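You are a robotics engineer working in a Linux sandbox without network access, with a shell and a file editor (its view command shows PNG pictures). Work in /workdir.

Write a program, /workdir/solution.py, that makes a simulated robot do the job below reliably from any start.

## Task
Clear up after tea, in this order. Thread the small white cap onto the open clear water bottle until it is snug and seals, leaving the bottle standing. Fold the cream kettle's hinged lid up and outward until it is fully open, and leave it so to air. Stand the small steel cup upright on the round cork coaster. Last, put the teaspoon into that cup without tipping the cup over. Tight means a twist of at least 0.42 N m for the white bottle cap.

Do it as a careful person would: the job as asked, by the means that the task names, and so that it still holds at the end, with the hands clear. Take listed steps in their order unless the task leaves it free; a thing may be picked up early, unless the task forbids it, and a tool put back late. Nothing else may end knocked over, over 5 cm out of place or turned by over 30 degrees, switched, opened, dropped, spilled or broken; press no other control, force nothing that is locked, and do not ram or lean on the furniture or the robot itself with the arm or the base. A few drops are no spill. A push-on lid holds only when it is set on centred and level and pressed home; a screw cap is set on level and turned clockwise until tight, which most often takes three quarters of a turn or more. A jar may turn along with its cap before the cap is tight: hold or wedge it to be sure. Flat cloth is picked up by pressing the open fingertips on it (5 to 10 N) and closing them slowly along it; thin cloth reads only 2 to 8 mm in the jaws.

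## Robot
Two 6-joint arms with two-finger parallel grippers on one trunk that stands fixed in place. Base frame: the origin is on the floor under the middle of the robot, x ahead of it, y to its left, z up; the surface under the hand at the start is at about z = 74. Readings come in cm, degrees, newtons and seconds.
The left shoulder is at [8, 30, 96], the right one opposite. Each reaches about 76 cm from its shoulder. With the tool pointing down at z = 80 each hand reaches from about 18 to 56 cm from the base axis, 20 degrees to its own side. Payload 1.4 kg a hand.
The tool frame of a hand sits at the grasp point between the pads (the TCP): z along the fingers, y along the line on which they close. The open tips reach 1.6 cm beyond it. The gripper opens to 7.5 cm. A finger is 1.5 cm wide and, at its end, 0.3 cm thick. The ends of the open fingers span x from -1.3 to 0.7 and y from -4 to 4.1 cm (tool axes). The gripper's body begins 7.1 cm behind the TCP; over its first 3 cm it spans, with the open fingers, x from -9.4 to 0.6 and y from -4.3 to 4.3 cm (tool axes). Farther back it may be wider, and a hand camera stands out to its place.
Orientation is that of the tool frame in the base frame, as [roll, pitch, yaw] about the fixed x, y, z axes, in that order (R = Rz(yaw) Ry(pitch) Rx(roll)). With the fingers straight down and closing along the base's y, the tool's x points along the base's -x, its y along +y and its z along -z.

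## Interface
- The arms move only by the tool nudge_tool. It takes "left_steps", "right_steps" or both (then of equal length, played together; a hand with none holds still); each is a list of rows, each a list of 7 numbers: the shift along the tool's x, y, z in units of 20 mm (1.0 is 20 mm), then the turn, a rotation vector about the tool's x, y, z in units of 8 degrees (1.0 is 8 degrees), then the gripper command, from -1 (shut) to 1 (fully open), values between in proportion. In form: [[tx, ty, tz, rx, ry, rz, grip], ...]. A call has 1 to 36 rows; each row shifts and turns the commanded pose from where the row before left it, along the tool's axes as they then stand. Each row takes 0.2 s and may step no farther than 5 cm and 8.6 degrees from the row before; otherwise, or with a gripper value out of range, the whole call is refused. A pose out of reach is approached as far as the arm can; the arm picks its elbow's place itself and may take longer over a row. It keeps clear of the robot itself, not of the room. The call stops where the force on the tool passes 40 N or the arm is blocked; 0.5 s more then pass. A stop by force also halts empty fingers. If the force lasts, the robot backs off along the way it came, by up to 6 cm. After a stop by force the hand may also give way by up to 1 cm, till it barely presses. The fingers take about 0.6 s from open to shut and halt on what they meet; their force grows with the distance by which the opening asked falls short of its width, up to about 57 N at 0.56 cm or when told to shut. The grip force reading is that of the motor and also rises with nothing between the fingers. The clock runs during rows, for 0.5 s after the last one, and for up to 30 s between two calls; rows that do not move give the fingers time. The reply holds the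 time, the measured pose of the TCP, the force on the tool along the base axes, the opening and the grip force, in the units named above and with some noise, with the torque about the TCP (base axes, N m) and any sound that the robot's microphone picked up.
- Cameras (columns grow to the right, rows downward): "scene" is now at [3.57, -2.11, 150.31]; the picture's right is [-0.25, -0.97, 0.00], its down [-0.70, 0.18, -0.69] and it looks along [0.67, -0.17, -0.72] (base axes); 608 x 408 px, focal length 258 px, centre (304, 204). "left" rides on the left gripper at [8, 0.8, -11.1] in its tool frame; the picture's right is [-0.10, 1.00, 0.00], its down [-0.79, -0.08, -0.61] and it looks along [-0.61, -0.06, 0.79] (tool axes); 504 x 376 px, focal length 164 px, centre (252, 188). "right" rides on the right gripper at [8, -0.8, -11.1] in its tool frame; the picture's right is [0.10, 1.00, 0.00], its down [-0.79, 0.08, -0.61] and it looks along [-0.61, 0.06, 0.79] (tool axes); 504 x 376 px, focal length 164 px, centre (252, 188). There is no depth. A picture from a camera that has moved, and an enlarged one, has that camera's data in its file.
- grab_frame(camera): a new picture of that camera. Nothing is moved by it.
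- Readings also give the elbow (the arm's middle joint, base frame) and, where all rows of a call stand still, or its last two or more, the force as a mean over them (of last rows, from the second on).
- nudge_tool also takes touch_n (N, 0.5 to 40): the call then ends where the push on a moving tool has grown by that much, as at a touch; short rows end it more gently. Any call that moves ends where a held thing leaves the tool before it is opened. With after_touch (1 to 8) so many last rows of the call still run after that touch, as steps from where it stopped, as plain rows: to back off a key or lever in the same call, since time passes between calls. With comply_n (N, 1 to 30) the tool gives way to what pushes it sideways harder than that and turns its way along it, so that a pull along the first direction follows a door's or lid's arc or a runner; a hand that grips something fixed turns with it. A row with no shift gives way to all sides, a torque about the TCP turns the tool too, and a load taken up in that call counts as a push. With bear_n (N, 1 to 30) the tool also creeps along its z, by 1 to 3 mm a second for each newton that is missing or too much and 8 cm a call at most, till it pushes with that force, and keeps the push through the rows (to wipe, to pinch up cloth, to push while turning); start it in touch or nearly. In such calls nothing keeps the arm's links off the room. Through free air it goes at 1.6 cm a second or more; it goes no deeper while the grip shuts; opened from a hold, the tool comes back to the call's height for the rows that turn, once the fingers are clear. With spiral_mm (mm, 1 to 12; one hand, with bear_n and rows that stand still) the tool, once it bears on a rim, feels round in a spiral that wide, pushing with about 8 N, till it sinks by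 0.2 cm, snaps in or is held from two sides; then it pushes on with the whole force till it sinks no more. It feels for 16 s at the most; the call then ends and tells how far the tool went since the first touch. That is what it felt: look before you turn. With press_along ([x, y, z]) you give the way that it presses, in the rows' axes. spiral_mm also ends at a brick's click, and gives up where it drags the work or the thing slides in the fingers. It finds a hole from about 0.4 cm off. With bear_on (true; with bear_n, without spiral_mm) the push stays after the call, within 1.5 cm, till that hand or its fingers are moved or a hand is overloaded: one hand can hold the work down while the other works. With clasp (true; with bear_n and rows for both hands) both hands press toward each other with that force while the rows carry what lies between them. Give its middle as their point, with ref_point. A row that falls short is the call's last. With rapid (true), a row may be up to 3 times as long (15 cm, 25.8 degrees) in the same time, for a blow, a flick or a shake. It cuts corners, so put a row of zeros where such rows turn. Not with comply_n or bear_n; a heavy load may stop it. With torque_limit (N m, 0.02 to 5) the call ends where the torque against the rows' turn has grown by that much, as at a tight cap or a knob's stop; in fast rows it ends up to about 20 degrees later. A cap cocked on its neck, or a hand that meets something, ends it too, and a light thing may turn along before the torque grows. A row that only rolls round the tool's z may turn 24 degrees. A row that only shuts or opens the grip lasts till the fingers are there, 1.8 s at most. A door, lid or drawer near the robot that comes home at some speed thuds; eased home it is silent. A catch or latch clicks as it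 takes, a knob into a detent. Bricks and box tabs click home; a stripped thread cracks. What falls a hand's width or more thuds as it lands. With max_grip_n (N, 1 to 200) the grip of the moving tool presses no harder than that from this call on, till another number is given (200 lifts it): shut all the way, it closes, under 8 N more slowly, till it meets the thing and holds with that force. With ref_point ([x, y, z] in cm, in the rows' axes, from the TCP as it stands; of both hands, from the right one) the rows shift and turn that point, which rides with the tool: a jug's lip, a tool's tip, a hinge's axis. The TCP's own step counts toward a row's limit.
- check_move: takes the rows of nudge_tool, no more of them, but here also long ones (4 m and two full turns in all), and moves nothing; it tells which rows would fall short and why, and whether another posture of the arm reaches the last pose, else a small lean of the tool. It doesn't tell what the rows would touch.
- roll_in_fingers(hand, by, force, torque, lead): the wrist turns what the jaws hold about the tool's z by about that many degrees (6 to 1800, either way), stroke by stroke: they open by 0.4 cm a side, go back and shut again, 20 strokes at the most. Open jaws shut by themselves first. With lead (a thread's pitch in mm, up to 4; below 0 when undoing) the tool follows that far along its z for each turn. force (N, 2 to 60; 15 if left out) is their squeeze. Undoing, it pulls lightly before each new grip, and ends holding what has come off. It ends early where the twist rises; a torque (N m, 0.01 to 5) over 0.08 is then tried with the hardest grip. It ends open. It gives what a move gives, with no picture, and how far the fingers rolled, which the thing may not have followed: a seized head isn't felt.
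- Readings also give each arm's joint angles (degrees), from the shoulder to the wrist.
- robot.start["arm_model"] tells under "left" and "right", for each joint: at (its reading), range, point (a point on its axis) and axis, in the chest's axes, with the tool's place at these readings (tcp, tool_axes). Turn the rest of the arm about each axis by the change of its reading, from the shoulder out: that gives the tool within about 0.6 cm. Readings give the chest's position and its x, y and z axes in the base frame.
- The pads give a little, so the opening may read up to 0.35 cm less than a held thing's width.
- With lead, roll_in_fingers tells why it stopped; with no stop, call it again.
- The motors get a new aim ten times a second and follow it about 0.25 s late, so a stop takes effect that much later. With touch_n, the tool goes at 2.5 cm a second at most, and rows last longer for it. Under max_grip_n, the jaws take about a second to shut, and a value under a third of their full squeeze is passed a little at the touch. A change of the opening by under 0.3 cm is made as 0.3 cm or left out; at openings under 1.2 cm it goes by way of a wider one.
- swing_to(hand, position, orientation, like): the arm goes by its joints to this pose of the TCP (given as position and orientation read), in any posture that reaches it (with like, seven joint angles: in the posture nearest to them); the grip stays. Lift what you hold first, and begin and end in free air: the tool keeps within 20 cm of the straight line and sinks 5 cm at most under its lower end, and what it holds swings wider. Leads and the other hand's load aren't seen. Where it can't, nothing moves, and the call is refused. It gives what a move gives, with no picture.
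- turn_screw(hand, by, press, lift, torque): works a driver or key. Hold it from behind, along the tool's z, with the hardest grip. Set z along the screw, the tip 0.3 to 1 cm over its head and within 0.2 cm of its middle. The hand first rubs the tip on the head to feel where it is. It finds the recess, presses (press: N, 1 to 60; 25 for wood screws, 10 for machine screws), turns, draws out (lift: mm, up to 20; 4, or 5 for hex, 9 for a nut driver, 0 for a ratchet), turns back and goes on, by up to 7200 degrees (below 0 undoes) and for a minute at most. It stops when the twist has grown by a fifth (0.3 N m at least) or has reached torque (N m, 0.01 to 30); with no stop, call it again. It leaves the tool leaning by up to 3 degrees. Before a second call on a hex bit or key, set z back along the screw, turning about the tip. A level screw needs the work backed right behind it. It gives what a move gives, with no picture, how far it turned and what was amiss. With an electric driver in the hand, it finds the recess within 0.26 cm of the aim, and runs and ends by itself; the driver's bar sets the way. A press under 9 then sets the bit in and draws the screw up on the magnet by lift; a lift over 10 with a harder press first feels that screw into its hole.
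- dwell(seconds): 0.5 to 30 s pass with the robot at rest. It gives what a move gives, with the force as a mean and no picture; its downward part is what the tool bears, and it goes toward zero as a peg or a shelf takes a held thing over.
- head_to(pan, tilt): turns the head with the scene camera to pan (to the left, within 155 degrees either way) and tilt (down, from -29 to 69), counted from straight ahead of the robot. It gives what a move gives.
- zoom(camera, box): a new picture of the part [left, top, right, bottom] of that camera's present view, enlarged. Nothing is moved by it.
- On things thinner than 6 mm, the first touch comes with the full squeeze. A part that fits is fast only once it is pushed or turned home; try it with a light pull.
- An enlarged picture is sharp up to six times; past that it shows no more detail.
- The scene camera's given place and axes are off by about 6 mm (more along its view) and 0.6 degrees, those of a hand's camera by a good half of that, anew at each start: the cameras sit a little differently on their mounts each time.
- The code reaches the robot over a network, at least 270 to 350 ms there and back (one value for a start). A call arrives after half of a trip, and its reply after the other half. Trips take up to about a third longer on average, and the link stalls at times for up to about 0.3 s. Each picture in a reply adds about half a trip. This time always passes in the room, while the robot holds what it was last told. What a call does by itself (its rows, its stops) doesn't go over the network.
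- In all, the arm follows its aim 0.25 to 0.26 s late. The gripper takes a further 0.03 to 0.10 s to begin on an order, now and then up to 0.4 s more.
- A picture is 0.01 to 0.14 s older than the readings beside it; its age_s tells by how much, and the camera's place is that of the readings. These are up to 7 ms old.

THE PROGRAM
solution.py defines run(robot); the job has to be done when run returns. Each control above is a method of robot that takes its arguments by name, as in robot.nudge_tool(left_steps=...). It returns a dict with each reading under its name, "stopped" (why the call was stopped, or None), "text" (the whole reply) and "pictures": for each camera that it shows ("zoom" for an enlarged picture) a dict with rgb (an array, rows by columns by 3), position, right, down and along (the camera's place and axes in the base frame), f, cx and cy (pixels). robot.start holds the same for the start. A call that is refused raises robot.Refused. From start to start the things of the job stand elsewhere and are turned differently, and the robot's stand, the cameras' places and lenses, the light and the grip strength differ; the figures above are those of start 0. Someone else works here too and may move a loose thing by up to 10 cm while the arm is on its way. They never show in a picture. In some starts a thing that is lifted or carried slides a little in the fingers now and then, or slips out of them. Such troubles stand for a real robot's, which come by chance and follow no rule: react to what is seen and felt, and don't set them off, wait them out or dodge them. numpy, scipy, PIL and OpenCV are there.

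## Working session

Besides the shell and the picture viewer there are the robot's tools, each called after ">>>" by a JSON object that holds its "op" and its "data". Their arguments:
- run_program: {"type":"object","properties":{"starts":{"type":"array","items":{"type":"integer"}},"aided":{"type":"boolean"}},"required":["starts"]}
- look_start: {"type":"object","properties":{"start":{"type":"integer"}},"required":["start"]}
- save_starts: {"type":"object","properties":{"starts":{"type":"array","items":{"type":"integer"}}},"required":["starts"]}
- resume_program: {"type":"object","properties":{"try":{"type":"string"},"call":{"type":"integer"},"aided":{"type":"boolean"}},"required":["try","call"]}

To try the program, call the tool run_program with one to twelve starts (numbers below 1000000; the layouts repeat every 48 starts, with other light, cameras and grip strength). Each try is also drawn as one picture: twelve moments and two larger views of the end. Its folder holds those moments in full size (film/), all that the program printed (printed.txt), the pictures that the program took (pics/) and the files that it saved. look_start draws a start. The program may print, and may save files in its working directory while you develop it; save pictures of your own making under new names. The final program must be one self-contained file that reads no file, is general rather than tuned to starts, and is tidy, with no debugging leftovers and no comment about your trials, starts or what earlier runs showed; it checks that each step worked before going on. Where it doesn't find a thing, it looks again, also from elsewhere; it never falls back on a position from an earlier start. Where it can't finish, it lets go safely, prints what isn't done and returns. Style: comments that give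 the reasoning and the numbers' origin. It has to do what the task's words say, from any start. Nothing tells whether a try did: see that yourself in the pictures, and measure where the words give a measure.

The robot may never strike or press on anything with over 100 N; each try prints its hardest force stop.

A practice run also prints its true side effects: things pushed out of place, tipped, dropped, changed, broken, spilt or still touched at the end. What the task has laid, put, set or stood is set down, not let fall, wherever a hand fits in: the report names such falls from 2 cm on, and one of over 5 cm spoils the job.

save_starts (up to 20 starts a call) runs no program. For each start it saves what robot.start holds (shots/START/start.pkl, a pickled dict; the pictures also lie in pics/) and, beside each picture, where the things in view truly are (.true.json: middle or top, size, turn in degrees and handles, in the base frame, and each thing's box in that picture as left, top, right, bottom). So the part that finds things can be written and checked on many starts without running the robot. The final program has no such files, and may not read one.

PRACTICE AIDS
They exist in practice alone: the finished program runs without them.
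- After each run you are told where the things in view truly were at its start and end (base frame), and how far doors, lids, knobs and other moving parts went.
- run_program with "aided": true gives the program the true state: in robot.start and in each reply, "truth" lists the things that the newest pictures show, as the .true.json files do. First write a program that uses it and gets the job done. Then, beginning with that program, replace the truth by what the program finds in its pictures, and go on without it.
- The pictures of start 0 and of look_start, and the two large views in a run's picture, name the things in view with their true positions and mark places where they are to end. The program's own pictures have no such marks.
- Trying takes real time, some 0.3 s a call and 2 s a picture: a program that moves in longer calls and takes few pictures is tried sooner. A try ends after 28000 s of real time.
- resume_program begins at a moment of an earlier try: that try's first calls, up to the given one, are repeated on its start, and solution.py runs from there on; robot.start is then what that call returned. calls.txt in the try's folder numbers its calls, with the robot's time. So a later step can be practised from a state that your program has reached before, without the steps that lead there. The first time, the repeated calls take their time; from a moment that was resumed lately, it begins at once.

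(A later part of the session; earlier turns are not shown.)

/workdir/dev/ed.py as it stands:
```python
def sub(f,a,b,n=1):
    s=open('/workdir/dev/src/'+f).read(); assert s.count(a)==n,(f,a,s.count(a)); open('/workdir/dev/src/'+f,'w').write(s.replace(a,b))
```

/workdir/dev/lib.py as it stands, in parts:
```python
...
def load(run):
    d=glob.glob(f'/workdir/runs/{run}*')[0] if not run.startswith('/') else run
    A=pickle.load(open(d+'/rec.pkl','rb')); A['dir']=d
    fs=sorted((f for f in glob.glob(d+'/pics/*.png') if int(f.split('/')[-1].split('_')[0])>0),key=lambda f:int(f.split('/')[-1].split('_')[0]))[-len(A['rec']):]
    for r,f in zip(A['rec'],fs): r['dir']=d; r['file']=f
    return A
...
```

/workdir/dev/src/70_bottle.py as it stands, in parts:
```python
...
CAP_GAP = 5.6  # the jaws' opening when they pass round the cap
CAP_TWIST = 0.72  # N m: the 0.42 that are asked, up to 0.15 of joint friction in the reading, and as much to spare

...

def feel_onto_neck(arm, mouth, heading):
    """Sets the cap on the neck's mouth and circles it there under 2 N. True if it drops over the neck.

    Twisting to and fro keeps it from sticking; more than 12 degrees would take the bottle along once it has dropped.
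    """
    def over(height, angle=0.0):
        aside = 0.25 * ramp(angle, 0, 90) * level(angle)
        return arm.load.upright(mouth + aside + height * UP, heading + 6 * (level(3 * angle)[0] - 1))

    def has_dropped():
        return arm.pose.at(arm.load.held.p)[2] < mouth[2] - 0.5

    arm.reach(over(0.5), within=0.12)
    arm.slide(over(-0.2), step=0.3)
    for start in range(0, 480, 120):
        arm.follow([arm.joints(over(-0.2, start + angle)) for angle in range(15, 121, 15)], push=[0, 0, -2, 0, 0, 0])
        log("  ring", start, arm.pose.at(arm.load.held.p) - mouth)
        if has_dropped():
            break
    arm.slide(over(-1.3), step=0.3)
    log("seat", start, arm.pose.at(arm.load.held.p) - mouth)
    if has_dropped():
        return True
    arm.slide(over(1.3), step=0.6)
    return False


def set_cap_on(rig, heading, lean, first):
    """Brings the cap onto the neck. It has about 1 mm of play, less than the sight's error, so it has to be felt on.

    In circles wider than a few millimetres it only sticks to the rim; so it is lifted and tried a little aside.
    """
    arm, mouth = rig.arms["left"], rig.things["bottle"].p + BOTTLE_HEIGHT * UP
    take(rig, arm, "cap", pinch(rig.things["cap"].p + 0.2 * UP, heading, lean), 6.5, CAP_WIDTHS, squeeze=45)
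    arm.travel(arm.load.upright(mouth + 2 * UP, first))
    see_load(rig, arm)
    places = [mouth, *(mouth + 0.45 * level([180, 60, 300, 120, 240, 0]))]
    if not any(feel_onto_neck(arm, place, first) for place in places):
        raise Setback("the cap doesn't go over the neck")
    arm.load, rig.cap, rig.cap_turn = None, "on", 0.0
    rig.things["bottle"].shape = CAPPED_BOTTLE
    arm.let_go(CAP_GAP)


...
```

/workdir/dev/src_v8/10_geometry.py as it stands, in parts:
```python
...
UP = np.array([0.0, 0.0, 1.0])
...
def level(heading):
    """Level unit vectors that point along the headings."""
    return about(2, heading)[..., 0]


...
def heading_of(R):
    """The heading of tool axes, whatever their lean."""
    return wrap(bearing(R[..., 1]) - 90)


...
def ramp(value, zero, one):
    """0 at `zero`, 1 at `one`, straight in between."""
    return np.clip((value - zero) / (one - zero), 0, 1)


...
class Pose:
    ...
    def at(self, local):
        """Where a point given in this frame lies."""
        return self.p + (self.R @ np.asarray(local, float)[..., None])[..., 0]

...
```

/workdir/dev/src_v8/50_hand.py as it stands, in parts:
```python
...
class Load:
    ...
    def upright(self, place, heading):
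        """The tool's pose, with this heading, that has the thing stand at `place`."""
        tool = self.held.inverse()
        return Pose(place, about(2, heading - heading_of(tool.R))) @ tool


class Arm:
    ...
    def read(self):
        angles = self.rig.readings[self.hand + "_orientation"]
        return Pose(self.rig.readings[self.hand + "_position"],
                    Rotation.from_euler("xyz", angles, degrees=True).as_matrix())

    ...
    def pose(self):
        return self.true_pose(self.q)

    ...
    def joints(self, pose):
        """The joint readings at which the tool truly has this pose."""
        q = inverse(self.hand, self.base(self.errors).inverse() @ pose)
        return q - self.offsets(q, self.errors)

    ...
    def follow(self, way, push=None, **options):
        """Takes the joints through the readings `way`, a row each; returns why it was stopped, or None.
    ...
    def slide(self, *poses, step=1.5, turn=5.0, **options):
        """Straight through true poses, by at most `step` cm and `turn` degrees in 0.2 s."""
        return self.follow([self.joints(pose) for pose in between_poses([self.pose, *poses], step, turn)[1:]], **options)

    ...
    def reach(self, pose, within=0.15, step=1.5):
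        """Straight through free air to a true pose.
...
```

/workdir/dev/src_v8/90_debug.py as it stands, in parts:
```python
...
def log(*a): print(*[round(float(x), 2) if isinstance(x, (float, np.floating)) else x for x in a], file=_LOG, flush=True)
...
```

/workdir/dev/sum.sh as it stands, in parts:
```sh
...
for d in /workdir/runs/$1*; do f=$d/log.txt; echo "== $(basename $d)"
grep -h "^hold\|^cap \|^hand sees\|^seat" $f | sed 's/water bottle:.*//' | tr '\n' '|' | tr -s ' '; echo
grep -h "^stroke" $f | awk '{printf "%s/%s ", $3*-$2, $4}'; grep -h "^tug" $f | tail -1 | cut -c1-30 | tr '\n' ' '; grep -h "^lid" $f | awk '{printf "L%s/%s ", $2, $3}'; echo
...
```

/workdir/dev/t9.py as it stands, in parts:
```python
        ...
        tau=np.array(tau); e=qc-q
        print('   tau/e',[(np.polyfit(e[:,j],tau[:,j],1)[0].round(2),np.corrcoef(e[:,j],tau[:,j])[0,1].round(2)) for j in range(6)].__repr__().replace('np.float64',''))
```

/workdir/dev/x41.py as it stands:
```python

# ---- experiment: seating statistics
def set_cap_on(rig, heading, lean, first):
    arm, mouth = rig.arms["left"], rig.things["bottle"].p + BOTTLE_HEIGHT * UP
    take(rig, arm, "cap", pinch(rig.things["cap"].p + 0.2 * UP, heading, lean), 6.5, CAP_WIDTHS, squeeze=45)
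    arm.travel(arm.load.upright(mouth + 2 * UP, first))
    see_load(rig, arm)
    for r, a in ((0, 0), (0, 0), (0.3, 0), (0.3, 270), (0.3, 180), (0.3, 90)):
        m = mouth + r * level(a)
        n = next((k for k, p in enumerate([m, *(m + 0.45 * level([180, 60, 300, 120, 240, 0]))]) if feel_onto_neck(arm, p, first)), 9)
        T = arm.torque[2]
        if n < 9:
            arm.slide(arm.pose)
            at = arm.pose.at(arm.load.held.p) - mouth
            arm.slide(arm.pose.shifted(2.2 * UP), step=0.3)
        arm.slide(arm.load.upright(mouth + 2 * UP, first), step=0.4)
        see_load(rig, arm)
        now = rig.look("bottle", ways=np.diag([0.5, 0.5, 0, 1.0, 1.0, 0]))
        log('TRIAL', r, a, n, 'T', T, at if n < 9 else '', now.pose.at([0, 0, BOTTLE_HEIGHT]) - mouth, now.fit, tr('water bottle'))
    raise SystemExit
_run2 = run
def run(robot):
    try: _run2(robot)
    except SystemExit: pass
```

>>> {"op": "run_program", "data": {"starts": [18,19,7], "aided": true}}

```text
start 18: the program ran to its end; ended at 713 s after 422 calls; force stops 0; side effects: water bottle is still touched; water bottle/cap is still touched; picture: runs/038_start18/film.png
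truly, at the start (base frame, cm): water bottle middle [54.4, 11.1, 82.9], turned -65.0 degrees; kettle lid middle [72.6, -9.9, 93.9], turned to -0.0 degrees (shut 0.0, open 82.0); steel cup middle [57.0, -30.0, 76.6], turned -120.0 degrees; coaster middle [54.2, -13.9, 74.3], turned 81.0 degrees; teaspoon middle [37.7, -5.7, 74.7], turned 166.0 degrees; white bottle cap middle [62.3, 16.0, 74.8], turned -180.0 degrees; battery middle [60.5, -56.0, 74.5], turned 90.0 degrees; wipe pack lid middle [74.5, 36.5, 79.0], turned to -0.0 degrees (shut 0.0, open 150.0); wet wipe pack middle [74.5, 36.5, 76.6], turned 112.0 degrees; battery middle [63.0, -56.0, 74.5], turned -100.0 degrees; kettle middle [75.4, -10.0, 83.8], turned 0.0 degrees; kettle switch middle [77.8, -19.7, 76.2], turned to -0.0 degrees (shut 0.0, open 14.0); used battery box middle [58.0, -65.5, 76.2], turned -180.0 degrees; drying cloth middle [77.9, -42.2, 74.1], its own corners [[88.5, -26.3, 74.2], [62.9, -31.3, 74.5], [67.7, -57.2, 74.1], [93.2, -52.1, 74.3]], 100% lying open
truly, at the end (base frame, cm): water bottle middle [53.9, 11.5, 83.0], turned -62.0 degrees; kettle lid middle [72.6, -9.9, 93.9], turned to -0.0 degrees (shut 0.0, open 82.0); steel cup middle [57.0, -30.0, 76.6], turned -120.0 degrees; coaster middle [54.2, -13.9, 74.3], turned 81.0 degrees; teaspoon middle [37.7, -5.7, 74.7], turned 166.0 degrees; white bottle cap middle [54.9, 11.8, 94.3], turned -72.0 degrees; kettle middle [75.4, -10.0, 83.8], turned 0.0 degrees; wipe pack lid middle [74.5, 36.5, 79.0], turned to -0.0 degrees (shut 0.0, open 150.0); wet wipe pack middle [74.5, 36.5, 76.6], turned 112.0 degrees; steel flask middle [92.0, 17.9, 84.6], turned 60.0 degrees
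truly, parts that move: kettle lid turns from 0 (shut) to 82 (open) degrees: -0 at the start, -0 to -0 on the way, -0 at the end; wipe pack lid turns from 0 (shut) to 150 (open) degrees: -0 at the start, -0 to -0 on the way, -0 at the end; kettle switch turns from 0 (shut) to 14 (open) degrees: -0 at the start, -0 to -0 on the way, -0 at the end

start 19: the program ran to its end; ended at 402 s after 243 calls; force stops 0; side effects: water bottle is still touched; water bottle/cap is still touched; picture: runs/038_start19/film.png
truly, at the start (base frame, cm): water bottle middle [50.1, 8.7, 82.9], turned -3.0 degrees; kettle lid middle [69.9, -9.9, 93.9], turned to -0.0 degrees (shut 0.0, open 82.0); steel cup middle [50.6, -29.4, 76.6], turned 163.0 degrees; coaster middle [54.4, -10.0, 74.3], turned 105.0 degrees; teaspoon middle [39.5, -9.9, 74.7], turned -146.0 degrees; white bottle cap middle [59.6, 16.0, 74.8], turned -180.0 degrees; battery middle [60.5, -56.0, 74.5], turned 90.0 degrees; wipe pack lid middle [74.5, 36.5, 79.0], turned to -0.0 degrees (shut 0.0, open 150.0); wet wipe pack middle [74.5, 36.5, 76.6], turned 112.0 degrees; battery middle [63.0, -56.0, 74.5], turned -100.0 degrees; kettle middle [72.7, -10.0, 83.8], turned 0.0 degrees; kettle switch middle [75.1, -19.7, 76.2], turned to -0.0 degrees (shut 0.0, open 14.0); used battery box middle [58.0, -65.5, 76.2], turned -180.0 degrees; drying cloth middle [77.9, -42.2, 74.1], its own corners [[88.5, -26.3, 74.2], [62.9, -31.3, 74.5], [67.7, -57.2, 74.1], [93.2, -52.1, 74.3]], 100% lying open
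truly, at the end (base frame, cm): water bottle middle [49.6, 9.3, 83.0], turned 2.0 degrees; kettle lid middle [69.9, -9.9, 93.9], turned to -0.0 degrees (shut 0.0, open 82.0); coaster middle [54.4, -10.0, 74.3], turned 105.0 degrees; teaspoon middle [39.5, -9.9, 74.7], turned -146.0 degrees; white bottle cap middle [49.9, 8.6, 94.6], turned -147.0 degrees; kettle middle [72.7, -10.0, 83.8], turned 0.0 degrees; wipe pack lid middle [74.5, 36.5, 79.0], turned to -0.0 degrees (shut 0.0, open 150.0); wet wipe pack middle [74.5, 36.5, 76.6], turned 112.0 degrees; steel flask middle [92.0, 17.9, 84.6], turned 60.0 degrees
truly, parts that move: kettle lid turns from 0 (shut) to 82 (open) degrees: -0 at the start, -0 to -0 on the way, -0 at the end; wipe pack lid turns from 0 (shut) to 150 (open) degrees: -0 at the start, -0 to -0 on the way, -0 at the end; kettle switch turns from 0 (shut) to 14 (open) degrees: -0 at the start, -0 to -0 on the way, -0 at the end

start 7: the program ran to its end; ended at 752 s after 445 calls; force stops 0; side effects: water bottle is still touched; water bottle/cap is still touched; picture: runs/038_start7/film.png
truly, at the start (base frame, cm): water bottle middle [47.9, 19.0, 82.9], turned 147.0 degrees; kettle lid middle [69.5, -4.9, 93.9], turned to -0.0 degrees (shut 0.0, open 82.0); steel cup middle [57.3, -26.0, 76.6], turned 154.0 degrees; coaster middle [54.8, -2.4, 74.3], turned 3.0 degrees; teaspoon middle [30.5, -10.5, 74.7], turned -151.0 degrees; white bottle cap middle [59.2, 21.0, 74.8], turned -180.0 degrees; battery middle [60.5, -51.0, 74.5], turned 90.0 degrees; used battery box middle [58.0, -60.5, 76.2], turned -180.0 degrees; wipe pack lid middle [74.5, 41.5, 79.0], turned to -0.0 degrees (shut 0.0, open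 150.0); wet wipe pack middle [74.5, 41.5, 76.6], turned 112.0 degrees; kettle switch middle [74.7, -14.7, 76.2], turned to -0.0 degrees (shut 0.0, open 14.0); kettle middle [72.3, -5.0, 83.8], turned 0.0 degrees; drying cloth middle [77.9, -37.2, 74.1], its own corners [[88.5, -21.3, 74.2], [62.9, -26.3, 74.5], [67.7, -52.2, 74.1], [93.2, -47.1, 74.3]], 100% lying open
truly, at the end (base frame, cm): water bottle middle [48.2, 19.4, 83.0], turned 154.0 degrees; kettle lid middle [69.5, -4.9, 93.9], turned to -0.0 degrees (shut 0.0, open 82.0); steel cup middle [57.3, -26.0, 76.6], turned 154.0 degrees; coaster middle [54.8, -2.4, 74.3], turned 3.0 degrees; teaspoon middle [30.5, -10.5, 74.7], turned -151.0 degrees; white bottle cap middle [47.7, 19.0, 94.9], turned -126.0 degrees; kettle middle [72.3, -5.0, 83.8], turned 0.0 degrees; wipe pack lid middle [74.5, 41.5, 79.0], turned to -0.0 degrees (shut 0.0, open 150.0); wet wipe pack middle [74.5, 41.5, 76.6], turned 112.0 degrees; kettle switch middle [74.7, -14.7, 76.2], turned to -0.0 degrees (shut 0.0, open 14.0)
truly, parts that move: kettle lid turns from 0 (shut) to 82 (open) degrees: -0 at the start, -0 to -0 on the way, -0 at the end; wipe pack lid turns from 0 (shut) to 150 (open) degrees: -0 at the start, -0 to -0 on the way, -0 at the end; kettle switch turns from 0 (shut) to 14 (open) degrees: -0 at the start, -0 to -0 on the way, -0 at the end
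```

```bash
cd /workdir; for d in runs/038_*; do echo "== $d"; grep "^TRIAL\|^SETBACK\|^seat" $d/log.txt | tr -s ' ' | sed 's/water bottle://' | cut -c1-130 | awk '/^seat/{printf "%s ", $2; next}{print}'; done
```

```text
== runs/038_start18
360 0 TRIAL 0 0 1 T -0.02 [-0.64 0.02 -0.94] [-0.2 0.08 -0. ] 1.0 [54.1, 11.2, 83.0] y-65.0 t0
360 360 360 360 360 360 360 TRIAL 0 0 9 T 0.03 [-0.17 0.09 -0. ] 1.0 [54.2, 11.2, 83.0] y-65.0 t0
360 360 360 360 360 360 360 TRIAL 0.3 0 9 T -0.05 [-0.14 0.11 -0. ] 1.0 [54.2, 11.2, 83.0] y-65.0 t0
360 120 TRIAL 0.3 270 1 T -0.6 [-1.14 -0.35 -0.88] [-0.54 -0.04 -0. ] 1.0 [53.8, 11.2, 83.0] y-61.0 t1
360 360 360 360 360 360 360 TRIAL 0.3 180 9 T 0.0 [-0.53 0.35 -0. ] 1.0 [53.8, 11.5, 83.0] y-62.0 t0
360 360 360 360 360 360 360 TRIAL 0.3 90 9 T -0.01 [-0.48 0.36 -0. ] 1.0 [53.9, 11.5, 83.0] y-62.0 t0
== runs/038_start19
0 TRIAL 0 0 0 T 0.01 [ 0.11 0.23 -0.95] [ 0.15 0.05 -0. ] 1.0 [50.1, 8.8, 83.0] y-3.0 t1
120 TRIAL 0 0 0 T 0.05 [ 0.1 0.29 -0.92] [ 0.1 0.09 -0. ] 1.0 [50.0, 8.8, 83.0] y0.0 t0
360 TRIAL 0.3 0 0 T 0.03 [ 0.15 0.24 -0.96] [ 0.14 0.1 -0. ] 0.99 [50.1, 8.8, 83.0] y1.0 t1
360 360 240 TRIAL 0.3 270 2 T -0.63 [-0.53 0.45 -0.99] [-0.36 0.27 -0. ] 1.0 [49.6, 9.1, 83.0] y3.0 t1
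360 360 360 360 360 360 360 TRIAL 0.3 180 9 T 0.02 [-0.36 0.54 -0. ] 0.96 [49.6, 9.2, 83.0] y3.0 t1
360 TRIAL 0.3 90 0 T 0.03 [-0.17 0.64 -0.99] [-0.32 0.46 -0. ] 0.99 [49.6, 9.3, 83.0] y2.0 t2
== runs/038_start7
360 360 360 360 360 360 360 TRIAL 0 0 9 T -0.04 [ 0.1 0.18 -0. ] 0.45 [48.3, 19.3, 83.0] y153.0 t1
360 360 360 360 360 360 360 TRIAL 0 0 9 T 0.01 [ 0.12 0.15 -0. ] 0.4 [48.3, 19.3, 83.0] y153.0 t0
360 360 0 TRIAL 0.3 0 2 T 0.02 [ 0.62 0.39 -1.23] [ 0.13 0.22 -0. ] 0.5 [48.3, 19.4, 83.0] y153.0 t0
360 360 360 360 360 360 360 TRIAL 0.3 270 9 T -0.05 [ 0.15 0.21 -0. ] 0.5 [48.3, 19.4, 83.0] y153.0 t0
360 360 360 360 360 360 360 TRIAL 0.3 180 9 T 0.02 [ 0.08 0.21 -0. ] 0.45 [48.3, 19.4, 83.0] y153.0 t0
360 360 360 TRIAL 0.3 90 2 T -0.03 [ 0.65 0.63 -1.2 ] [ 0.12 0.34 -0. ] 0.5 [48.2, 19.4, 83.0] y154.0 t0
```

```bash
cd /workdir && sed -n '/^TRIAL 0 0 1/,/^TRIAL 0 0 9/p' runs/038_start18/log.txt | cut -c1-110 | head -75; grep "^in hand\|^held" runs/038_start18/log.txt | sed 's/np.float64//g' | cut -c1-200;  grep "^in hand\|^held" runs/038_start7/log.txt | sed 's/np.float64//g' | cut -c1-200
```

```text
TRIAL 0 0 1 T -0.02 [-0.64  0.02 -0.94] [-0.2   0.08 -0.  ] 1.0 water bottle:[54.1, 11.2, 83.0] y-65.0 t0
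  #115 182.2 l n=2 [53.78 11.25 94.36] F [-0.5, 0.0, 1.3] T [0.02, 0.05, 0.03] g 4.16 43.3  
  #116 183.2 l n=1 [53.56 11.3  93.86] F [0.2, -0.3, 0.2] T [-0.07, -0.01, -0.07] g 4.16 42.7  
  #117 184.3 l n=1 [53.8  11.35 94.16] F [1.1, -1.3, 0.0] T [0.03, 0.0, 0.04] g 4.16 43.0  
  #118 185.7 l n=3 [54.02 11.24 93.64] F [-2.0, 1.5, 0.3] T [-0.02, 0.03, 0.01] g 4.16 43.3  
  #119 188.2 l n=8 [53.8  11.49 93.54] F [-2.6, 3.1, -0.1] T [0.0, -0.01, -0.08] g 4.16 43.2  
  ring 0 [ 0.11  0.14 -0.06]
  #120 190.6 l n=8 [53.7  11.37 93.53] F [-3.7, 4.0, 0.8] T [0.02, -0.03, -0.05] g 4.16 43.4  
  ring 120 [ 0.01  0.06 -0.06]
  #121 193.0 l n=8 [54.01 11.36 93.57] F [-4.6, 4.6, -1.2] T [0.01, -0.04, -0.07] g 4.16 42.9  
  ring 240 [ 0.32  0.01 -0.04]
  #122 195.5 l n=8 [53.93 11.52 93.55] F [-5.3, 5.6, 0.1] T [-0.04, 0.0, -0.09] g 4.16 43.6  
  ring 360 [ 0.25  0.18 -0.05]
  #123 197.3 l n=5 [54.23 11.37 93.54] F [-0.5, -0.4, 3.7] T [0.15, 0.08, 0.04] g 4.16 43.1  
seat 360 [ 0.59  0.05 -0.04]
  #124 198.7 l n=3 [53.84 11.52 95.02] F [-3.4, 2.2, -3.5] T [0.02, -0.1, 0.06] g 4.16 43.3  
  #125 199.8 l n=1 [53.31 11.42 93.91] F [5.4, -3.9, 1.8] T [0.08, 0.04, -0.02] g 4.16 43.1  
  #126 200.8 l n=1 [53.24 11.23 94.27] F [0.2, 0.1, -1.2] T [0.05, 0.03, -0.07] g 4.16 43.1  
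  #127 201.8 l n=1 [53.34 11.43 94.13] F [3.5, -2.8, 0.9] T [-0.04, 0.07, 0.04] g 4.16 43.3  
  #128 202.9 l n=1 [53.09 11.34 94.07] F [-2.0, 0.4, -1.0] T [0.01, -0.02, -0.03] g 4.16 43.2  
  #129 204.1 l n=1 [53.21 11.45 94.03] F [-3.0, 1.4, -0.9] T [-0.05, 0.01, -0.02] g 4.16 43.2  
  #130 205.2 l n=1 [53.3  11.17 94.18] F [-1.7, 2.0, -1.4] T [-0.03, -0.01, -0.05] g 4.16 43.2  
  #131 206.6 l n=3 [53.43 11.38 93.63] F [-0.5, -0.7, 3.2] T [0.01, 0.14, 0.02] g 4.16 42.9  
  #132 209.2 l n=8 [53.32 11.52 93.6 ] F [2.6, -1.7, 2.8] T [0.06, 0.11, -0.08] g 4.16 43.1  
  ring 0 [ 0.08  0.17 -0.01]
  #133 211.6 l n=8 [53.2  11.39 93.57] F [-3.2, 3.4, 1.6] T [0.02, -0.05, -0.02] g 4.16 43.1  
  ring 120 [-0.05  0.07 -0.03]
  #134 214.0 l n=8 [53.5  11.28 93.56] F [-4.1, 3.7, 0.2] T [-0.01, -0.03, -0.07] g 4.16 43.7  
  ring 240 [ 0.26 -0.05 -0.05]
  #135 216.5 l n=8 [53.35 11.49 93.57] F [-0.5, 2.2, 1.6] T [-0.02, 0.04, -0.07] g 4.16 43.0  
  ring 360 [ 0.11  0.14 -0.03]
  #136 218.3 l n=5 [53.58 11.42 93.57] F [2.0, -1.7, 5.9] T [0.1, 0.22, -0.02] g 4.16 43.3  
seat 360 [ 0.38  0.1  -0.01]
  #137 219.7 l n=3 [53.39 11.51 95.06] F [-5.0, 2.5, -0.9] T [0.03, -0.05, 0.04] g 4.16 43.2  
  #138 220.8 l n=1 [54.1  11.79 94.51] F [0.3, -0.6, 2.1] T [0.05, 0.0, 0.08] g 4.16 43.2  
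  #139 221.8 l n=1 [53.75 11.69 94.07] F [1.2, -0.1, 2.1] T [0.04, 0.02, -0.01] g 4.16 42.7  
  #140 222.8 l n=1 [53.95 11.78 94.12] F [-5.7, 5.3, -2.0] T [-0.01, 0.05, 0.01] g 4.16 43.3  
  #141 224.3 l n=3 [54.02 11.59 93.62] F [5.4, -4.3, 3.8] T [0.06, 0.13, 0.0] g 4.16 42.9  
  #142 226.7 l n=8 [53.96 11.77 93.52] F [-5.9, 5.5, 0.6] T [0.0, 0.03, -0.1] g 4.16 43.0  
  ring 0 [ 0.05  0.04 -0.09]
  #143 229.1 l n=8 [53.86 11.78 93.5 ] F [-4.1, 5.2, 1.3] T [0.01, 0.01, -0.04] g 4.16 42.9  
  ring 120 [-0.06  0.07 -0.1 ]
  #144 231.6 l n=8 [54.14 11.72 93.54] F [-0.8, 1.3, 2.7] T [0.05, 0.01, -0.08] g 4.16 43.2  
  ring 240 [ 0.22 -0.   -0.07]
  #145 234.0 l n=8 [53.87 11.84 93.56] F [1.3, 1.2, 3.1] T [0.02, 0.05, -0.07] g 4.16 43.0  
  ring 360 [-0.04  0.11 -0.05]
  #146 235.8 l n=5 [54.06 11.86 93.55] F [0.8, -0.3, 5.3] T [0.12, 0.24, -0.05] g 4.16 43.1  
seat 360 [ 0.18  0.17 -0.03]
  #147 237.3 l n=3 [53.8  11.84 94.77] F [-6.1, 4.3, -2.7] T [0.04, -0.06, 0.03] g 4.16 43.4  
  #148 238.4 l n=1 [54.03 10.8  94.37] F [4.8, -2.5, 1.7] T [0.0, 0.12, -0.05] g 4.16 43.2  
  #149 239.4 l n=1 [53.74 11.19 93.95] F [2.6, -1.4, 1.8] T [0.04, 0.02, 0.02] g 4.16 43.0  
  #150 240.4 l n=1 [53.97 10.88 94.07] F [1.5, -1.6, 1.2] T [0.01, 0.06, -0.07] g 4.16 43.0  
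  #151 241.9 l n=3 [54.   10.94 93.56] F [2.1, -1.1, 4.1] T [0.05, 0.15, -0.02] g 4.16 43.2  
  #152 244.3 l n=8 [53.87 11.06 93.56] F [0.9, 0.1, 3.0] T [-0.06, -0.01, -0.08] g 4.16 43.2  
  ring 0 [-0.04  0.11 -0.05]
  #153 246.8 l n=8 [53.82 10.97 93.48] F [-6.3, 5.0, 0.9] T [-0.03, 0.02, -0.05] g 4.16 43.3  
  ring 120 [-0.1   0.04 -0.12]
  #154 249.2 l n=8 [54.25 10.87 93.52] F [-4.5, 4.0, 0.6] T [0.03, -0.03, -0.04] g 4.16 43.6  
  ring 240 [ 0.34 -0.09 -0.09]
  #155 251.7 l n=8 [53.96 11.15 93.51] F [-4.4, 3.9, 0.7] T [0.03, 0.0, -0.1] g 4.16 43.2  
  ring 360 [ 0.04  0.21 -0.09]
  #156 253.5 l n=5 [54.14 11.1  93.49] F [-1.9, 0.6, 4.6] T [0.08, 0.11, 0.01] g 4.16 43.5  
seat 360 [ 0.26  0.17 -0.1 ]
  #157 255.0 l n=3 [53.78 11.24 94.68] F [-6.4, 4.7, -3.9] T [0.01, -0.07, -0.02] g 4.16 43.1  
  #158 256.1 l n=1 [53.46 11.87 93.73] F [5.7, -5.8, 1.4] T [0.06, -0.02, 0.04] g 4.16 43.2  
  #159 257.1 l n=1 [53.19 11.78 93.79] F [-2.2, 1.1, -3.1] T [0.0, -0.06, 0.01] g 4.16 42.9  
  #160 258.1 l n=1 [53.52 11.78 94.01] F [-0.8, 0.5, -2.3] T [0.01, 0.02, -0.04] g 4.16 43.5  
  #161 259.5 l n=3 [53.51 11.59 93.64] F [4.3, -3.5, 3.8] T [0.03, 0.14, -0.01] g 4.16 43.1  
  #162 262.1 l n=8 [53.33 11.9  93.53] F [-5.7, 5.6, -0.6] T [-0.02, 0.03, -0.07] g 4.16 42.3  
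  ring 0 [-0.15  0.17 -0.08]
  #163 264.5 l n=8 [53.18 11.8  93.53] F [-3.3, 2.9, 1.6] T [0.02, -0.03, -0.05] g 4.16 43.2  
  ring 120 [-0.3   0.08 -0.08]
  #164 266.9 l n=8 [53.64 11.91 93.55] F [-4.2, 3.5, 0.9] T [-0.03, 0.0, -0.08] g 4.16 43.2  
  ring 240 [ 0.16  0.19 -0.06]
  #165 269.4 l n=8 [53.46 12.08 93.53] F [-2.4, 3.0, 1.2] T [-0.06, 0.0, -0.1] g 4.16 43.0  
held bottle [54.35 11.94 74.  ] [54.32 11.93 91.9 ] 0.89 0.79 water bottle:[54.4, 11.1, 83.0] y-65.0 t0
in hand cap 4.16 [(0.76), (0.77)] 0.68 [-0.18 -0.06 -0.2  -0.    0.   -0.  ] [61.71 17.04 76.88] white bottle cap:[61.2, 16.0, 77.6] y179.0 t1
in hand cap 4.16 [(0.82), (0.51)] 0.68 [ 0.08 -0.05 -0.08 -0.    0.   -0.  ] [54.07 11.96 93.69] white bottle cap:[54.5, 11.2, 94.4] y-71.0 t2
in hand cap 4.16 [(0.82), (0.68)] 0.68 [ 0.04 -0.03 -0.1  -0.   -0.   -0.  ] [54.31 11.8  94.28] white bottle cap:[54.8, 11.0, 95.1] y-71.0 t2
in hand cap 4.16 [(0.88), (0.63)] 0.66 [ 0.08 -0.03 -0.06  0.    0.   -0.  ] [54.16 11.96 93.27] white bottle cap:[54.8, 11.3, 94.0] y-71.0 t1
in hand cap 4.16 [(0.85), (0.57)] 0.68 [-0.03 -0.05  0.03  0.    0.    0.  ] [54.31 11.96 93.36] white bottle cap:[54.9, 11.3, 94.1] y-71.0 t2
in hand cap 4.16 [(0.82), (0.59)] 0.68 [ 0.08 -0.06 -0.23  0.    0.    0.  ] [54.43 11.59 94.41] white bottle cap:[55.1, 10.9, 95.2] y-72.0 t2
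in hand cap 4.16 [(0.79), (0.63)] 0.68 [ 0.09 -0.06 -0.09  0.    0.    0.  ] [54.21 11.88 94.01] white bottle cap:[55.0, 11.6, 94.7] y-72.0 t1
in hand cap 4.16 [(0.85), (0.51)] 0.68 [ 0.   -0.02  0.06  0.    0.   -0.  ] [54.18 12.14 93.63] white bottle cap:[54.9, 11.8, 94.3] y-72.0 t1
held bottle [47.19 18.83 74.  ] [47.39 19.11 91.9 ] 0.77 0.32 water bottle:[48.1, 19.2, 83.0] y153.0 t1
in hand cap 4.16 [(1.0), (1.0)] 0.73 [ 0.13 -0.11  0.37 -0.   -0.   -0.  ] [58.42 20.78 76.6 ] white bottle cap:[59.2, 20.8, 77.8] y180.0 t0
in hand cap 4.16 [(0.8), (0.78)] 0.73 [ 0.02 -0.01 -0.01  0.   -0.    0.  ] [47.18 18.91 93.73] white bottle cap:[47.6, 19.1, 94.8] y-125.0 t0
in hand cap 4.16 [(1.0), (1.0)] 0.71 [-0.05  0.    0.04  0.   -0.   -0.  ] [46.93 19.   93.46] white bottle cap:[47.3, 19.2, 94.6] y-125.0 t1
in hand cap 4.16 [(1.0), (1.0)] 0.71 [ 0.02 -0.01 -0.03 -0.   -0.   -0.  ] [46.97 18.96 93.77] white bottle cap:[47.4, 19.1, 94.8] y-126.0 t1
in hand cap 4.16 [(0.98), (0.88)] 0.73 [ 0.05  0.   -0.01  0.    0.    0.  ] [47.01 18.8  93.93] white bottle cap:[47.5, 19.0, 95.0] y-126.0 t0
in hand cap 4.16 [(0.8), (0.85)] 0.73 [-0.04 -0.    0.02  0.   -0.    0.  ] [47.29 18.95 93.8 ] white bottle cap:[47.7, 19.0, 94.9] y-126.0 t0
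in hand cap 4.16 [(0.82), (0.88)] 0.71 [-0.02  0.01  0.02 -0.    0.   -0.  ] [47.24 18.96 94.09] white bottle cap:[47.6, 18.9, 95.2] y-126.0 t1
in hand cap 4.16 [(0.9), (0.83)] 0.73 [ 0.05  0.01 -0.03 -0.   -0.   -0.  ] [47.24 18.84 93.78] white bottle cap:[47.7, 19.0, 94.8] y-126.0 t1
```

```bash
cd /workdir && python3 - <<'EOF'
exec(open('dev/ed.py').read())
s=open('dev/src/70_bottle.py').read()
a=s.index('def feel_onto_neck('); b=s.index('def set_cap_on(')
new='''def feel_onto_neck(arm, mouth, heading):
    """Sets the cap on the neck's mouth and circles it there under 3 N. True if it drops over the neck.

    Twisting it to and fro keeps it from sticking. That has to end soon after the drop, as a twist
    back past the thread's start takes the bottle along.
    """
    def over(height, angle=0.0):
        aside = 0.3 * ramp(angle, 0, 90) * level(angle)
        return arm.load.upright(mouth + aside + height * UP, heading + 12 * (level(1.5 * angle)[0] - 1))

    def has_dropped():
        return arm.pose.at(arm.load.held.p)[2] < mouth[2] - 0.5

    arm.reach(over(0.5), within=0.15)
    arm.slide(over(-0.2), step=0.3)
    for end in range(60, 481, 60):
        arm.follow([arm.joints(over(-0.2, angle)) for angle in range(end - 45, end + 1, 15)], push=[0, 0, -3, 0, 0, 0])
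        log("  ring", end, arm.pose.at(arm.load.held.p) - mouth)
        if has_dropped():
            break
    arm.slide(arm.load.upright(mouth - 1.3 * UP, heading_of(arm.pose.R)), step=0.3)
    log("seat", end, arm.pose.at(arm.load.held.p) - mouth)
    if has_dropped():
        return True
    arm.slide(over(1.3), step=0.6)
    return False


'''
open('dev/src/70_bottle.py','w').write(s[:a]+new+s[b:])
sub('70_bottle.py','''    places = [mouth, *(mouth + 0.45 * level([180, 60, 300, 120, 240, 0]))]
    if not any(feel_onto_neck(arm, place, first) for place in places):''','''    if not any(feel_onto_neck(arm, mouth + offset, first) for offset in NECK_SEARCH):''')
sub('70_bottle.py','''CAP_TWIST = ''','''NECK_SEARCH = [np.zeros(3), *0.45 * level([180, 0, 60, 240, 120, 300]), *0.8 * level([150, 330, 210, 30, 90, 270])]
CAP_TWIST = ''')
EOF
sed -i 's/for k, p in enumerate(\[m, \*(m + 0.45 \* level(\[180, 60, 300, 120, 240, 0\]))\]) if feel_onto_neck(arm, p, first)), 9)/for k, p in enumerate(NECK_SEARCH) if feel_onto_neck(arm, m + p, first)), 99)/; s/n < 9/n < 99/g; s/^        see_load(rig, arm)$//; s/arm.slide(arm.pose.shifted(2.2 \* UP), step=0.3)/arm.slide(arm.pose.swung(mouth + at, about(2, 5)), step=0.3); arm.slide(arm.pose.shifted(2.2 * UP), step=0.3)/' dev/x41.py; grep -c NECK_SEARCH dev/x41.py; dev/build.sh dev/x41.py
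```

```text
1
1828 solution.py
```

>>> {"op": "run_program", "data": {"starts": [18,19,7], "aided": true}}

```text
start 18: the program ran to its end; ended at 2140 s after 1397 calls; force stops 0; side effects: water bottle is still touched; water bottle/cap is still touched; picture: runs/039_start18/film.png
truly, at the start (base frame, cm): water bottle middle [54.4, 11.1, 82.9], turned -65.0 degrees; kettle lid middle [72.6, -9.9, 93.9], turned to -0.0 degrees (shut 0.0, open 82.0); steel cup middle [57.0, -30.0, 76.6], turned -120.0 degrees; coaster middle [54.2, -13.9, 74.3], turned 81.0 degrees; teaspoon middle [37.7, -5.7, 74.7], turned 166.0 degrees; white bottle cap middle [62.3, 16.0, 74.8], turned -180.0 degrees; battery middle [60.5, -56.0, 74.5], turned 90.0 degrees; wipe pack lid middle [74.5, 36.5, 79.0], turned to -0.0 degrees (shut 0.0, open 150.0); wet wipe pack middle [74.5, 36.5, 76.6], turned 112.0 degrees; battery middle [63.0, -56.0, 74.5], turned -100.0 degrees; kettle middle [75.4, -10.0, 83.8], turned 0.0 degrees; kettle switch middle [77.8, -19.7, 76.2], turned to -0.0 degrees (shut 0.0, open 14.0); used battery box middle [58.0, -65.5, 76.2], turned -180.0 degrees; drying cloth middle [77.9, -42.2, 74.1], its own corners [[88.5, -26.3, 74.2], [62.9, -31.3, 74.5], [67.7, -57.2, 74.1], [93.2, -52.1, 74.3]], 100% lying open
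truly, at the end (base frame, cm): water bottle middle [53.9, 12.2, 83.0], turned -59.0 degrees; kettle lid middle [72.6, -9.9, 93.9], turned to -0.0 degrees (shut 0.0, open 82.0); steel cup middle [57.0, -30.0, 76.6], turned -120.0 degrees; coaster middle [54.2, -13.9, 74.3], turned 81.0 degrees; teaspoon middle [37.7, -5.7, 74.7], turned 166.0 degrees; white bottle cap middle [55.4, 11.8, 94.1], turned -78.0 degrees; kettle middle [75.4, -10.0, 83.8], turned 0.0 degrees; wipe pack lid middle [74.5, 36.5, 79.0], turned to -0.0 degrees (shut 0.0, open 150.0); wet wipe pack middle [74.5, 36.5, 76.6], turned 112.0 degrees; steel flask middle [92.0, 17.9, 84.6], turned 60.0 degrees
truly, parts that move: kettle lid turns from 0 (shut) to 82 (open) degrees: -0 at the start, -0 to -0 on the way, -0 at the end; wipe pack lid turns from 0 (shut) to 150 (open) degrees: -0 at the start, -0 to -0 on the way, -0 at the end; kettle switch turns from 0 (shut) to 14 (open) degrees: -0 at the start, -0 to -0 on the way, -0 at the end
Setback: the left hand was held up on its way.
Setback: the left hand was held up on its way.
Setback: the left hand was held up on its way.

start 19: the program ran to its end; ended at 230 s after 149 calls; force stops 0; side effects: water bottle is still touched; water bottle/cap is still touched; picture: runs/039_start19/film.png
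truly, at the start (base frame, cm): water bottle middle [50.1, 8.7, 82.9], turned -3.0 degrees; kettle lid middle [69.9, -9.9, 93.9], turned to -0.0 degrees (shut 0.0, open 82.0); steel cup middle [50.6, -29.4, 76.6], turned 163.0 degrees; coaster middle [54.4, -10.0, 74.3], turned 105.0 degrees; teaspoon middle [39.5, -9.9, 74.7], turned -146.0 degrees; white bottle cap middle [59.6, 16.0, 74.8], turned -180.0 degrees; battery middle [60.5, -56.0, 74.5], turned 90.0 degrees; wipe pack lid middle [74.5, 36.5, 79.0], turned to -0.0 degrees (shut 0.0, open 150.0); wet wipe pack middle [74.5, 36.5, 76.6], turned 112.0 degrees; battery middle [63.0, -56.0, 74.5], turned -100.0 degrees; kettle middle [72.7, -10.0, 83.8], turned 0.0 degrees; kettle switch middle [75.1, -19.7, 76.2], turned to -0.0 degrees (shut 0.0, open 14.0); used battery box middle [58.0, -65.5, 76.2], turned -180.0 degrees; drying cloth middle [77.9, -42.2, 74.1], its own corners [[88.5, -26.3, 74.2], [62.9, -31.3, 74.5], [67.7, -57.2, 74.1], [93.2, -52.1, 74.3]], 100% lying open
truly, at the end (base frame, cm): water bottle middle [49.7, 9.1, 83.0], turned 2.0 degrees; kettle lid middle [69.9, -9.9, 93.9], turned to -0.0 degrees (shut 0.0, open 82.0); coaster middle [54.4, -10.0, 74.3], turned 105.0 degrees; teaspoon middle [39.5, -9.9, 74.7], turned -146.0 degrees; white bottle cap middle [50.0, 8.6, 95.4], turned -150.0 degrees; kettle middle [72.7, -10.0, 83.8], turned 0.0 degrees; wipe pack lid middle [74.5, 36.5, 79.0], turned to -0.0 degrees (shut 0.0, open 150.0); wet wipe pack middle [74.5, 36.5, 76.6], turned 112.0 degrees; steel flask middle [92.0, 17.9, 84.6], turned 60.0 degrees
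truly, parts that move: kettle lid turns from 0 (shut) to 82 (open) degrees: -0 at the start, -0 to -0 on the way, -0 at the end; wipe pack lid turns from 0 (shut) to 150 (open) degrees: -0 at the start, -0 to -0 on the way, -0 at the end; kettle switch turns from 0 (shut) to 14 (open) degrees: -0 at the start, -0 to -0 on the way, -0 at the end

start 7: the program ran to its end; ended at 234 s after 154 calls; force stops 0; side effects: water bottle is still touched; water bottle/cap is still touched; picture: runs/039_start7/film.png
truly, at the start (base frame, cm): water bottle middle [47.9, 19.0, 82.9], turned 147.0 degrees; kettle lid middle [69.5, -4.9, 93.9], turned to -0.0 degrees (shut 0.0, open 82.0); steel cup middle [57.3, -26.0, 76.6], turned 154.0 degrees; coaster middle [54.8, -2.4, 74.3], turned 3.0 degrees; teaspoon middle [30.5, -10.5, 74.7], turned -151.0 degrees; white bottle cap middle [59.2, 21.0, 74.8], turned -180.0 degrees; battery middle [60.5, -51.0, 74.5], turned 90.0 degrees; used battery box middle [58.0, -60.5, 76.2], turned -180.0 degrees; wipe pack lid middle [74.5, 41.5, 79.0], turned to -0.0 degrees (shut 0.0, open 150.0); wet wipe pack middle [74.5, 41.5, 76.6], turned 112.0 degrees; kettle switch middle [74.7, -14.7, 76.2], turned to -0.0 degrees (shut 0.0, open 14.0); kettle middle [72.3, -5.0, 83.8], turned 0.0 degrees; drying cloth middle [77.9, -37.2, 74.1], its own corners [[88.5, -21.3, 74.2], [62.9, -26.3, 74.5], [67.7, -52.2, 74.1], [93.2, -47.1, 74.3]], 100% lying open
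truly, at the end (base frame, cm): water bottle middle [47.6, 19.5, 83.0], turned 144.0 degrees; kettle lid middle [69.5, -4.9, 93.9], turned to -0.0 degrees (shut 0.0, open 82.0); steel cup middle [57.3, -26.0, 76.6], turned 154.0 degrees; coaster middle [54.8, -2.4, 74.3], turned 3.0 degrees; teaspoon middle [30.5, -10.5, 74.7], turned -151.0 degrees; white bottle cap middle [47.6, 19.0, 94.9], turned -128.0 degrees; kettle middle [72.3, -5.0, 83.8], turned 0.0 degrees; wipe pack lid middle [74.5, 41.5, 79.0], turned to -0.0 degrees (shut 0.0, open 150.0); wet wipe pack middle [74.5, 41.5, 76.6], turned 112.0 degrees; kettle switch middle [74.7, -14.7, 76.2], turned to -0.0 degrees (shut 0.0, open 14.0)
truly, parts that move: kettle lid turns from 0 (shut) to 82 (open) degrees: -0 at the start, -0 to -0 on the way, -0 at the end; wipe pack lid turns from 0 (shut) to 150 (open) degrees: -0 at the start, -0 to -0 on the way, -0 at the end; kettle switch turns from 0 (shut) to 14 (open) degrees: -0 at the start, -0 to -0 on the way, -0 at the end
```

```bash
cd /workdir; for d in runs/039_*; do echo "== $d"; grep "^TRIAL\|^SETBACK\|^seat" $d/log.txt | tr -s ' ' | sed 's/water bottle://' | cut -c1-130 | awk '/^seat/{printf "%s ", $2; next}{print}'; done
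```

```text
== runs/039_start18
480 60 TRIAL 0 0 1 T 0.03 [-0.52 0.06 -0.83] [-0.05 0.11 -0. ] 0.99 [54.4, 11.2, 83.0] y-64.0 t0
120 TRIAL 0 0 0 T 0.03 [-0.57 0.15 -0.86] [-0.08 0.13 -0. ] 1.0 [54.3, 11.2, 83.0] y-63.0 t0
480 120 TRIAL 0.3 0 1 T 0.06 [-0.65 0.12 -0.82] [-0.23 0.21 -0. ] 0.99 [54.2, 11.3, 83.0] y-63.0 t0
480 60 TRIAL 0.3 270 1 T -0.05 [-0.86 -0.07 -0.83] [-0.85 0.46 -0. ] 1.0 [53.6, 11.7, 83.0] y-62.0 t2
SETBACK the left hand was held up on its way
480 60 TRIAL 0 0 1 T -0.08 [-0.53 -0.04 -0.75] [-0.64 0.41 -0. ] 1.0 [53.3, 12.4, 83.0] y-61.0 t2
480 SETBACK the left hand was held up on its way
SETBACK the left hand was held up on its way
480 480 480 480 480 480 480 480 480 480 480 480 480 TRIAL 0 0 99 T 0.0 [-0.15 0.07 -0. ] 0.98 [54.1, 12.0, 83.0] y-61.0 t0
480 480 480 480 480 480 480 480 480 480 480 480 480 TRIAL 0 0 99 T 0.01 [-0.14 0.15 -0. ] 0.99 [54.1, 12.1, 83.0] y-61.0 t0
480 480 480 480 480 480 480 480 480 480 480 480 480 TRIAL 0.3 0 99 T -0.02 [-0.13 0.17 -0. ] 1.0 [54.1, 12.1, 83.0] y-61.0 t0
480 480 480 480 480 480 480 480 480 480 480 480 480 TRIAL 0.3 270 99 T -0.02 [-0.11 0.17 -0. ] 1.0 [54.2, 12.1, 83.0] y-61.0 t0
480 480 480 480 480 480 480 60 TRIAL 0.3 180 7 T -0.08 [-1.1 0.43 -0.66] [-0.2 0.13 -0. ] 1.0 [54.1, 12.1, 83.0] y-60.0 t1
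480 480 480 480 480 480 480 480 480 480 480 480 480 TRIAL 0.3 90 99 T 0.03 [-0.37 0.23 -0. ] 0.99 [53.9, 12.2, 83.0] y-59.0 t0
== runs/039_start19
120 TRIAL 0 0 0 T -0.11 [ 0.12 0.21 -0.86] [ 0.04 0.13 -0. ] 1.0 [50.1, 8.9, 83.0] y-2.0 t0
60 TRIAL 0 0 0 T -0.09 [-0.02 0.35 -0.86] [-0.05 0.21 -0. ] 1.0 [50.0, 9.0, 83.0] y-2.0 t0
180 TRIAL 0.3 0 0 T -0.05 [-0.01 0.32 -0.87] [-0.1 0.19 -0. ] 0.99 [49.9, 9.0, 83.0] y-2.0 t1
480 TRIAL 0.3 270 0 T -0.06 [ 0.06 0.3 -0.81] [-0.06 0.15 -0. ] 1.0 [49.9, 8.9, 83.0] y0.0 t1
120 TRIAL 0.3 180 0 T -0.04 [-0.09 0.2 -0.86] [-0.37 0.14 -0. ] 0.98 [49.7, 9.0, 83.0] y2.0 t1
60 TRIAL 0.3 90 0 T -0.01 [-0.27 0.34 -0.8 ] [-0.4 0.26 -0. ] 0.99 [49.7, 9.1, 83.0] y2.0 t1
== runs/039_start7
120 TRIAL 0 0 0 T 0.02 [ 0.19 0.06 -0.97] [-0.03 0.08 -0. ] 0.4 [47.8, 19.2, 83.0] y145.0 t0
60 TRIAL 0 0 0 T -0.09 [ 0.13 0.01 -0.97] [-0.02 0.19 -0. ] 0.45 [47.7, 19.3, 83.0] y144.0 t1
120 TRIAL 0.3 0 0 T -0.01 [-0.1 0.08 -0.99] [-0.06 0.23 -0. ] 0.5 [47.6, 19.4, 83.0] y141.0 t1
180 TRIAL 0.3 270 0 T -0.13 [-0.08 -0.03 -1.01] [-0.07 0.18 -0. ] 0.45 [47.7, 19.3, 83.0] y144.0 t1
120 TRIAL 0.3 180 0 T -0.01 [-0.25 0.01 -0.97] [-0.08 0.27 -0. ] 0.5 [47.7, 19.4, 83.0] y144.0 t2
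60 TRIAL 0.3 90 0 T -0.16 [-0.24 0.13 -0.91] [-0.12 0.33 -0. ] 0.5 [47.6, 19.5, 83.0] y144.0 t2
```

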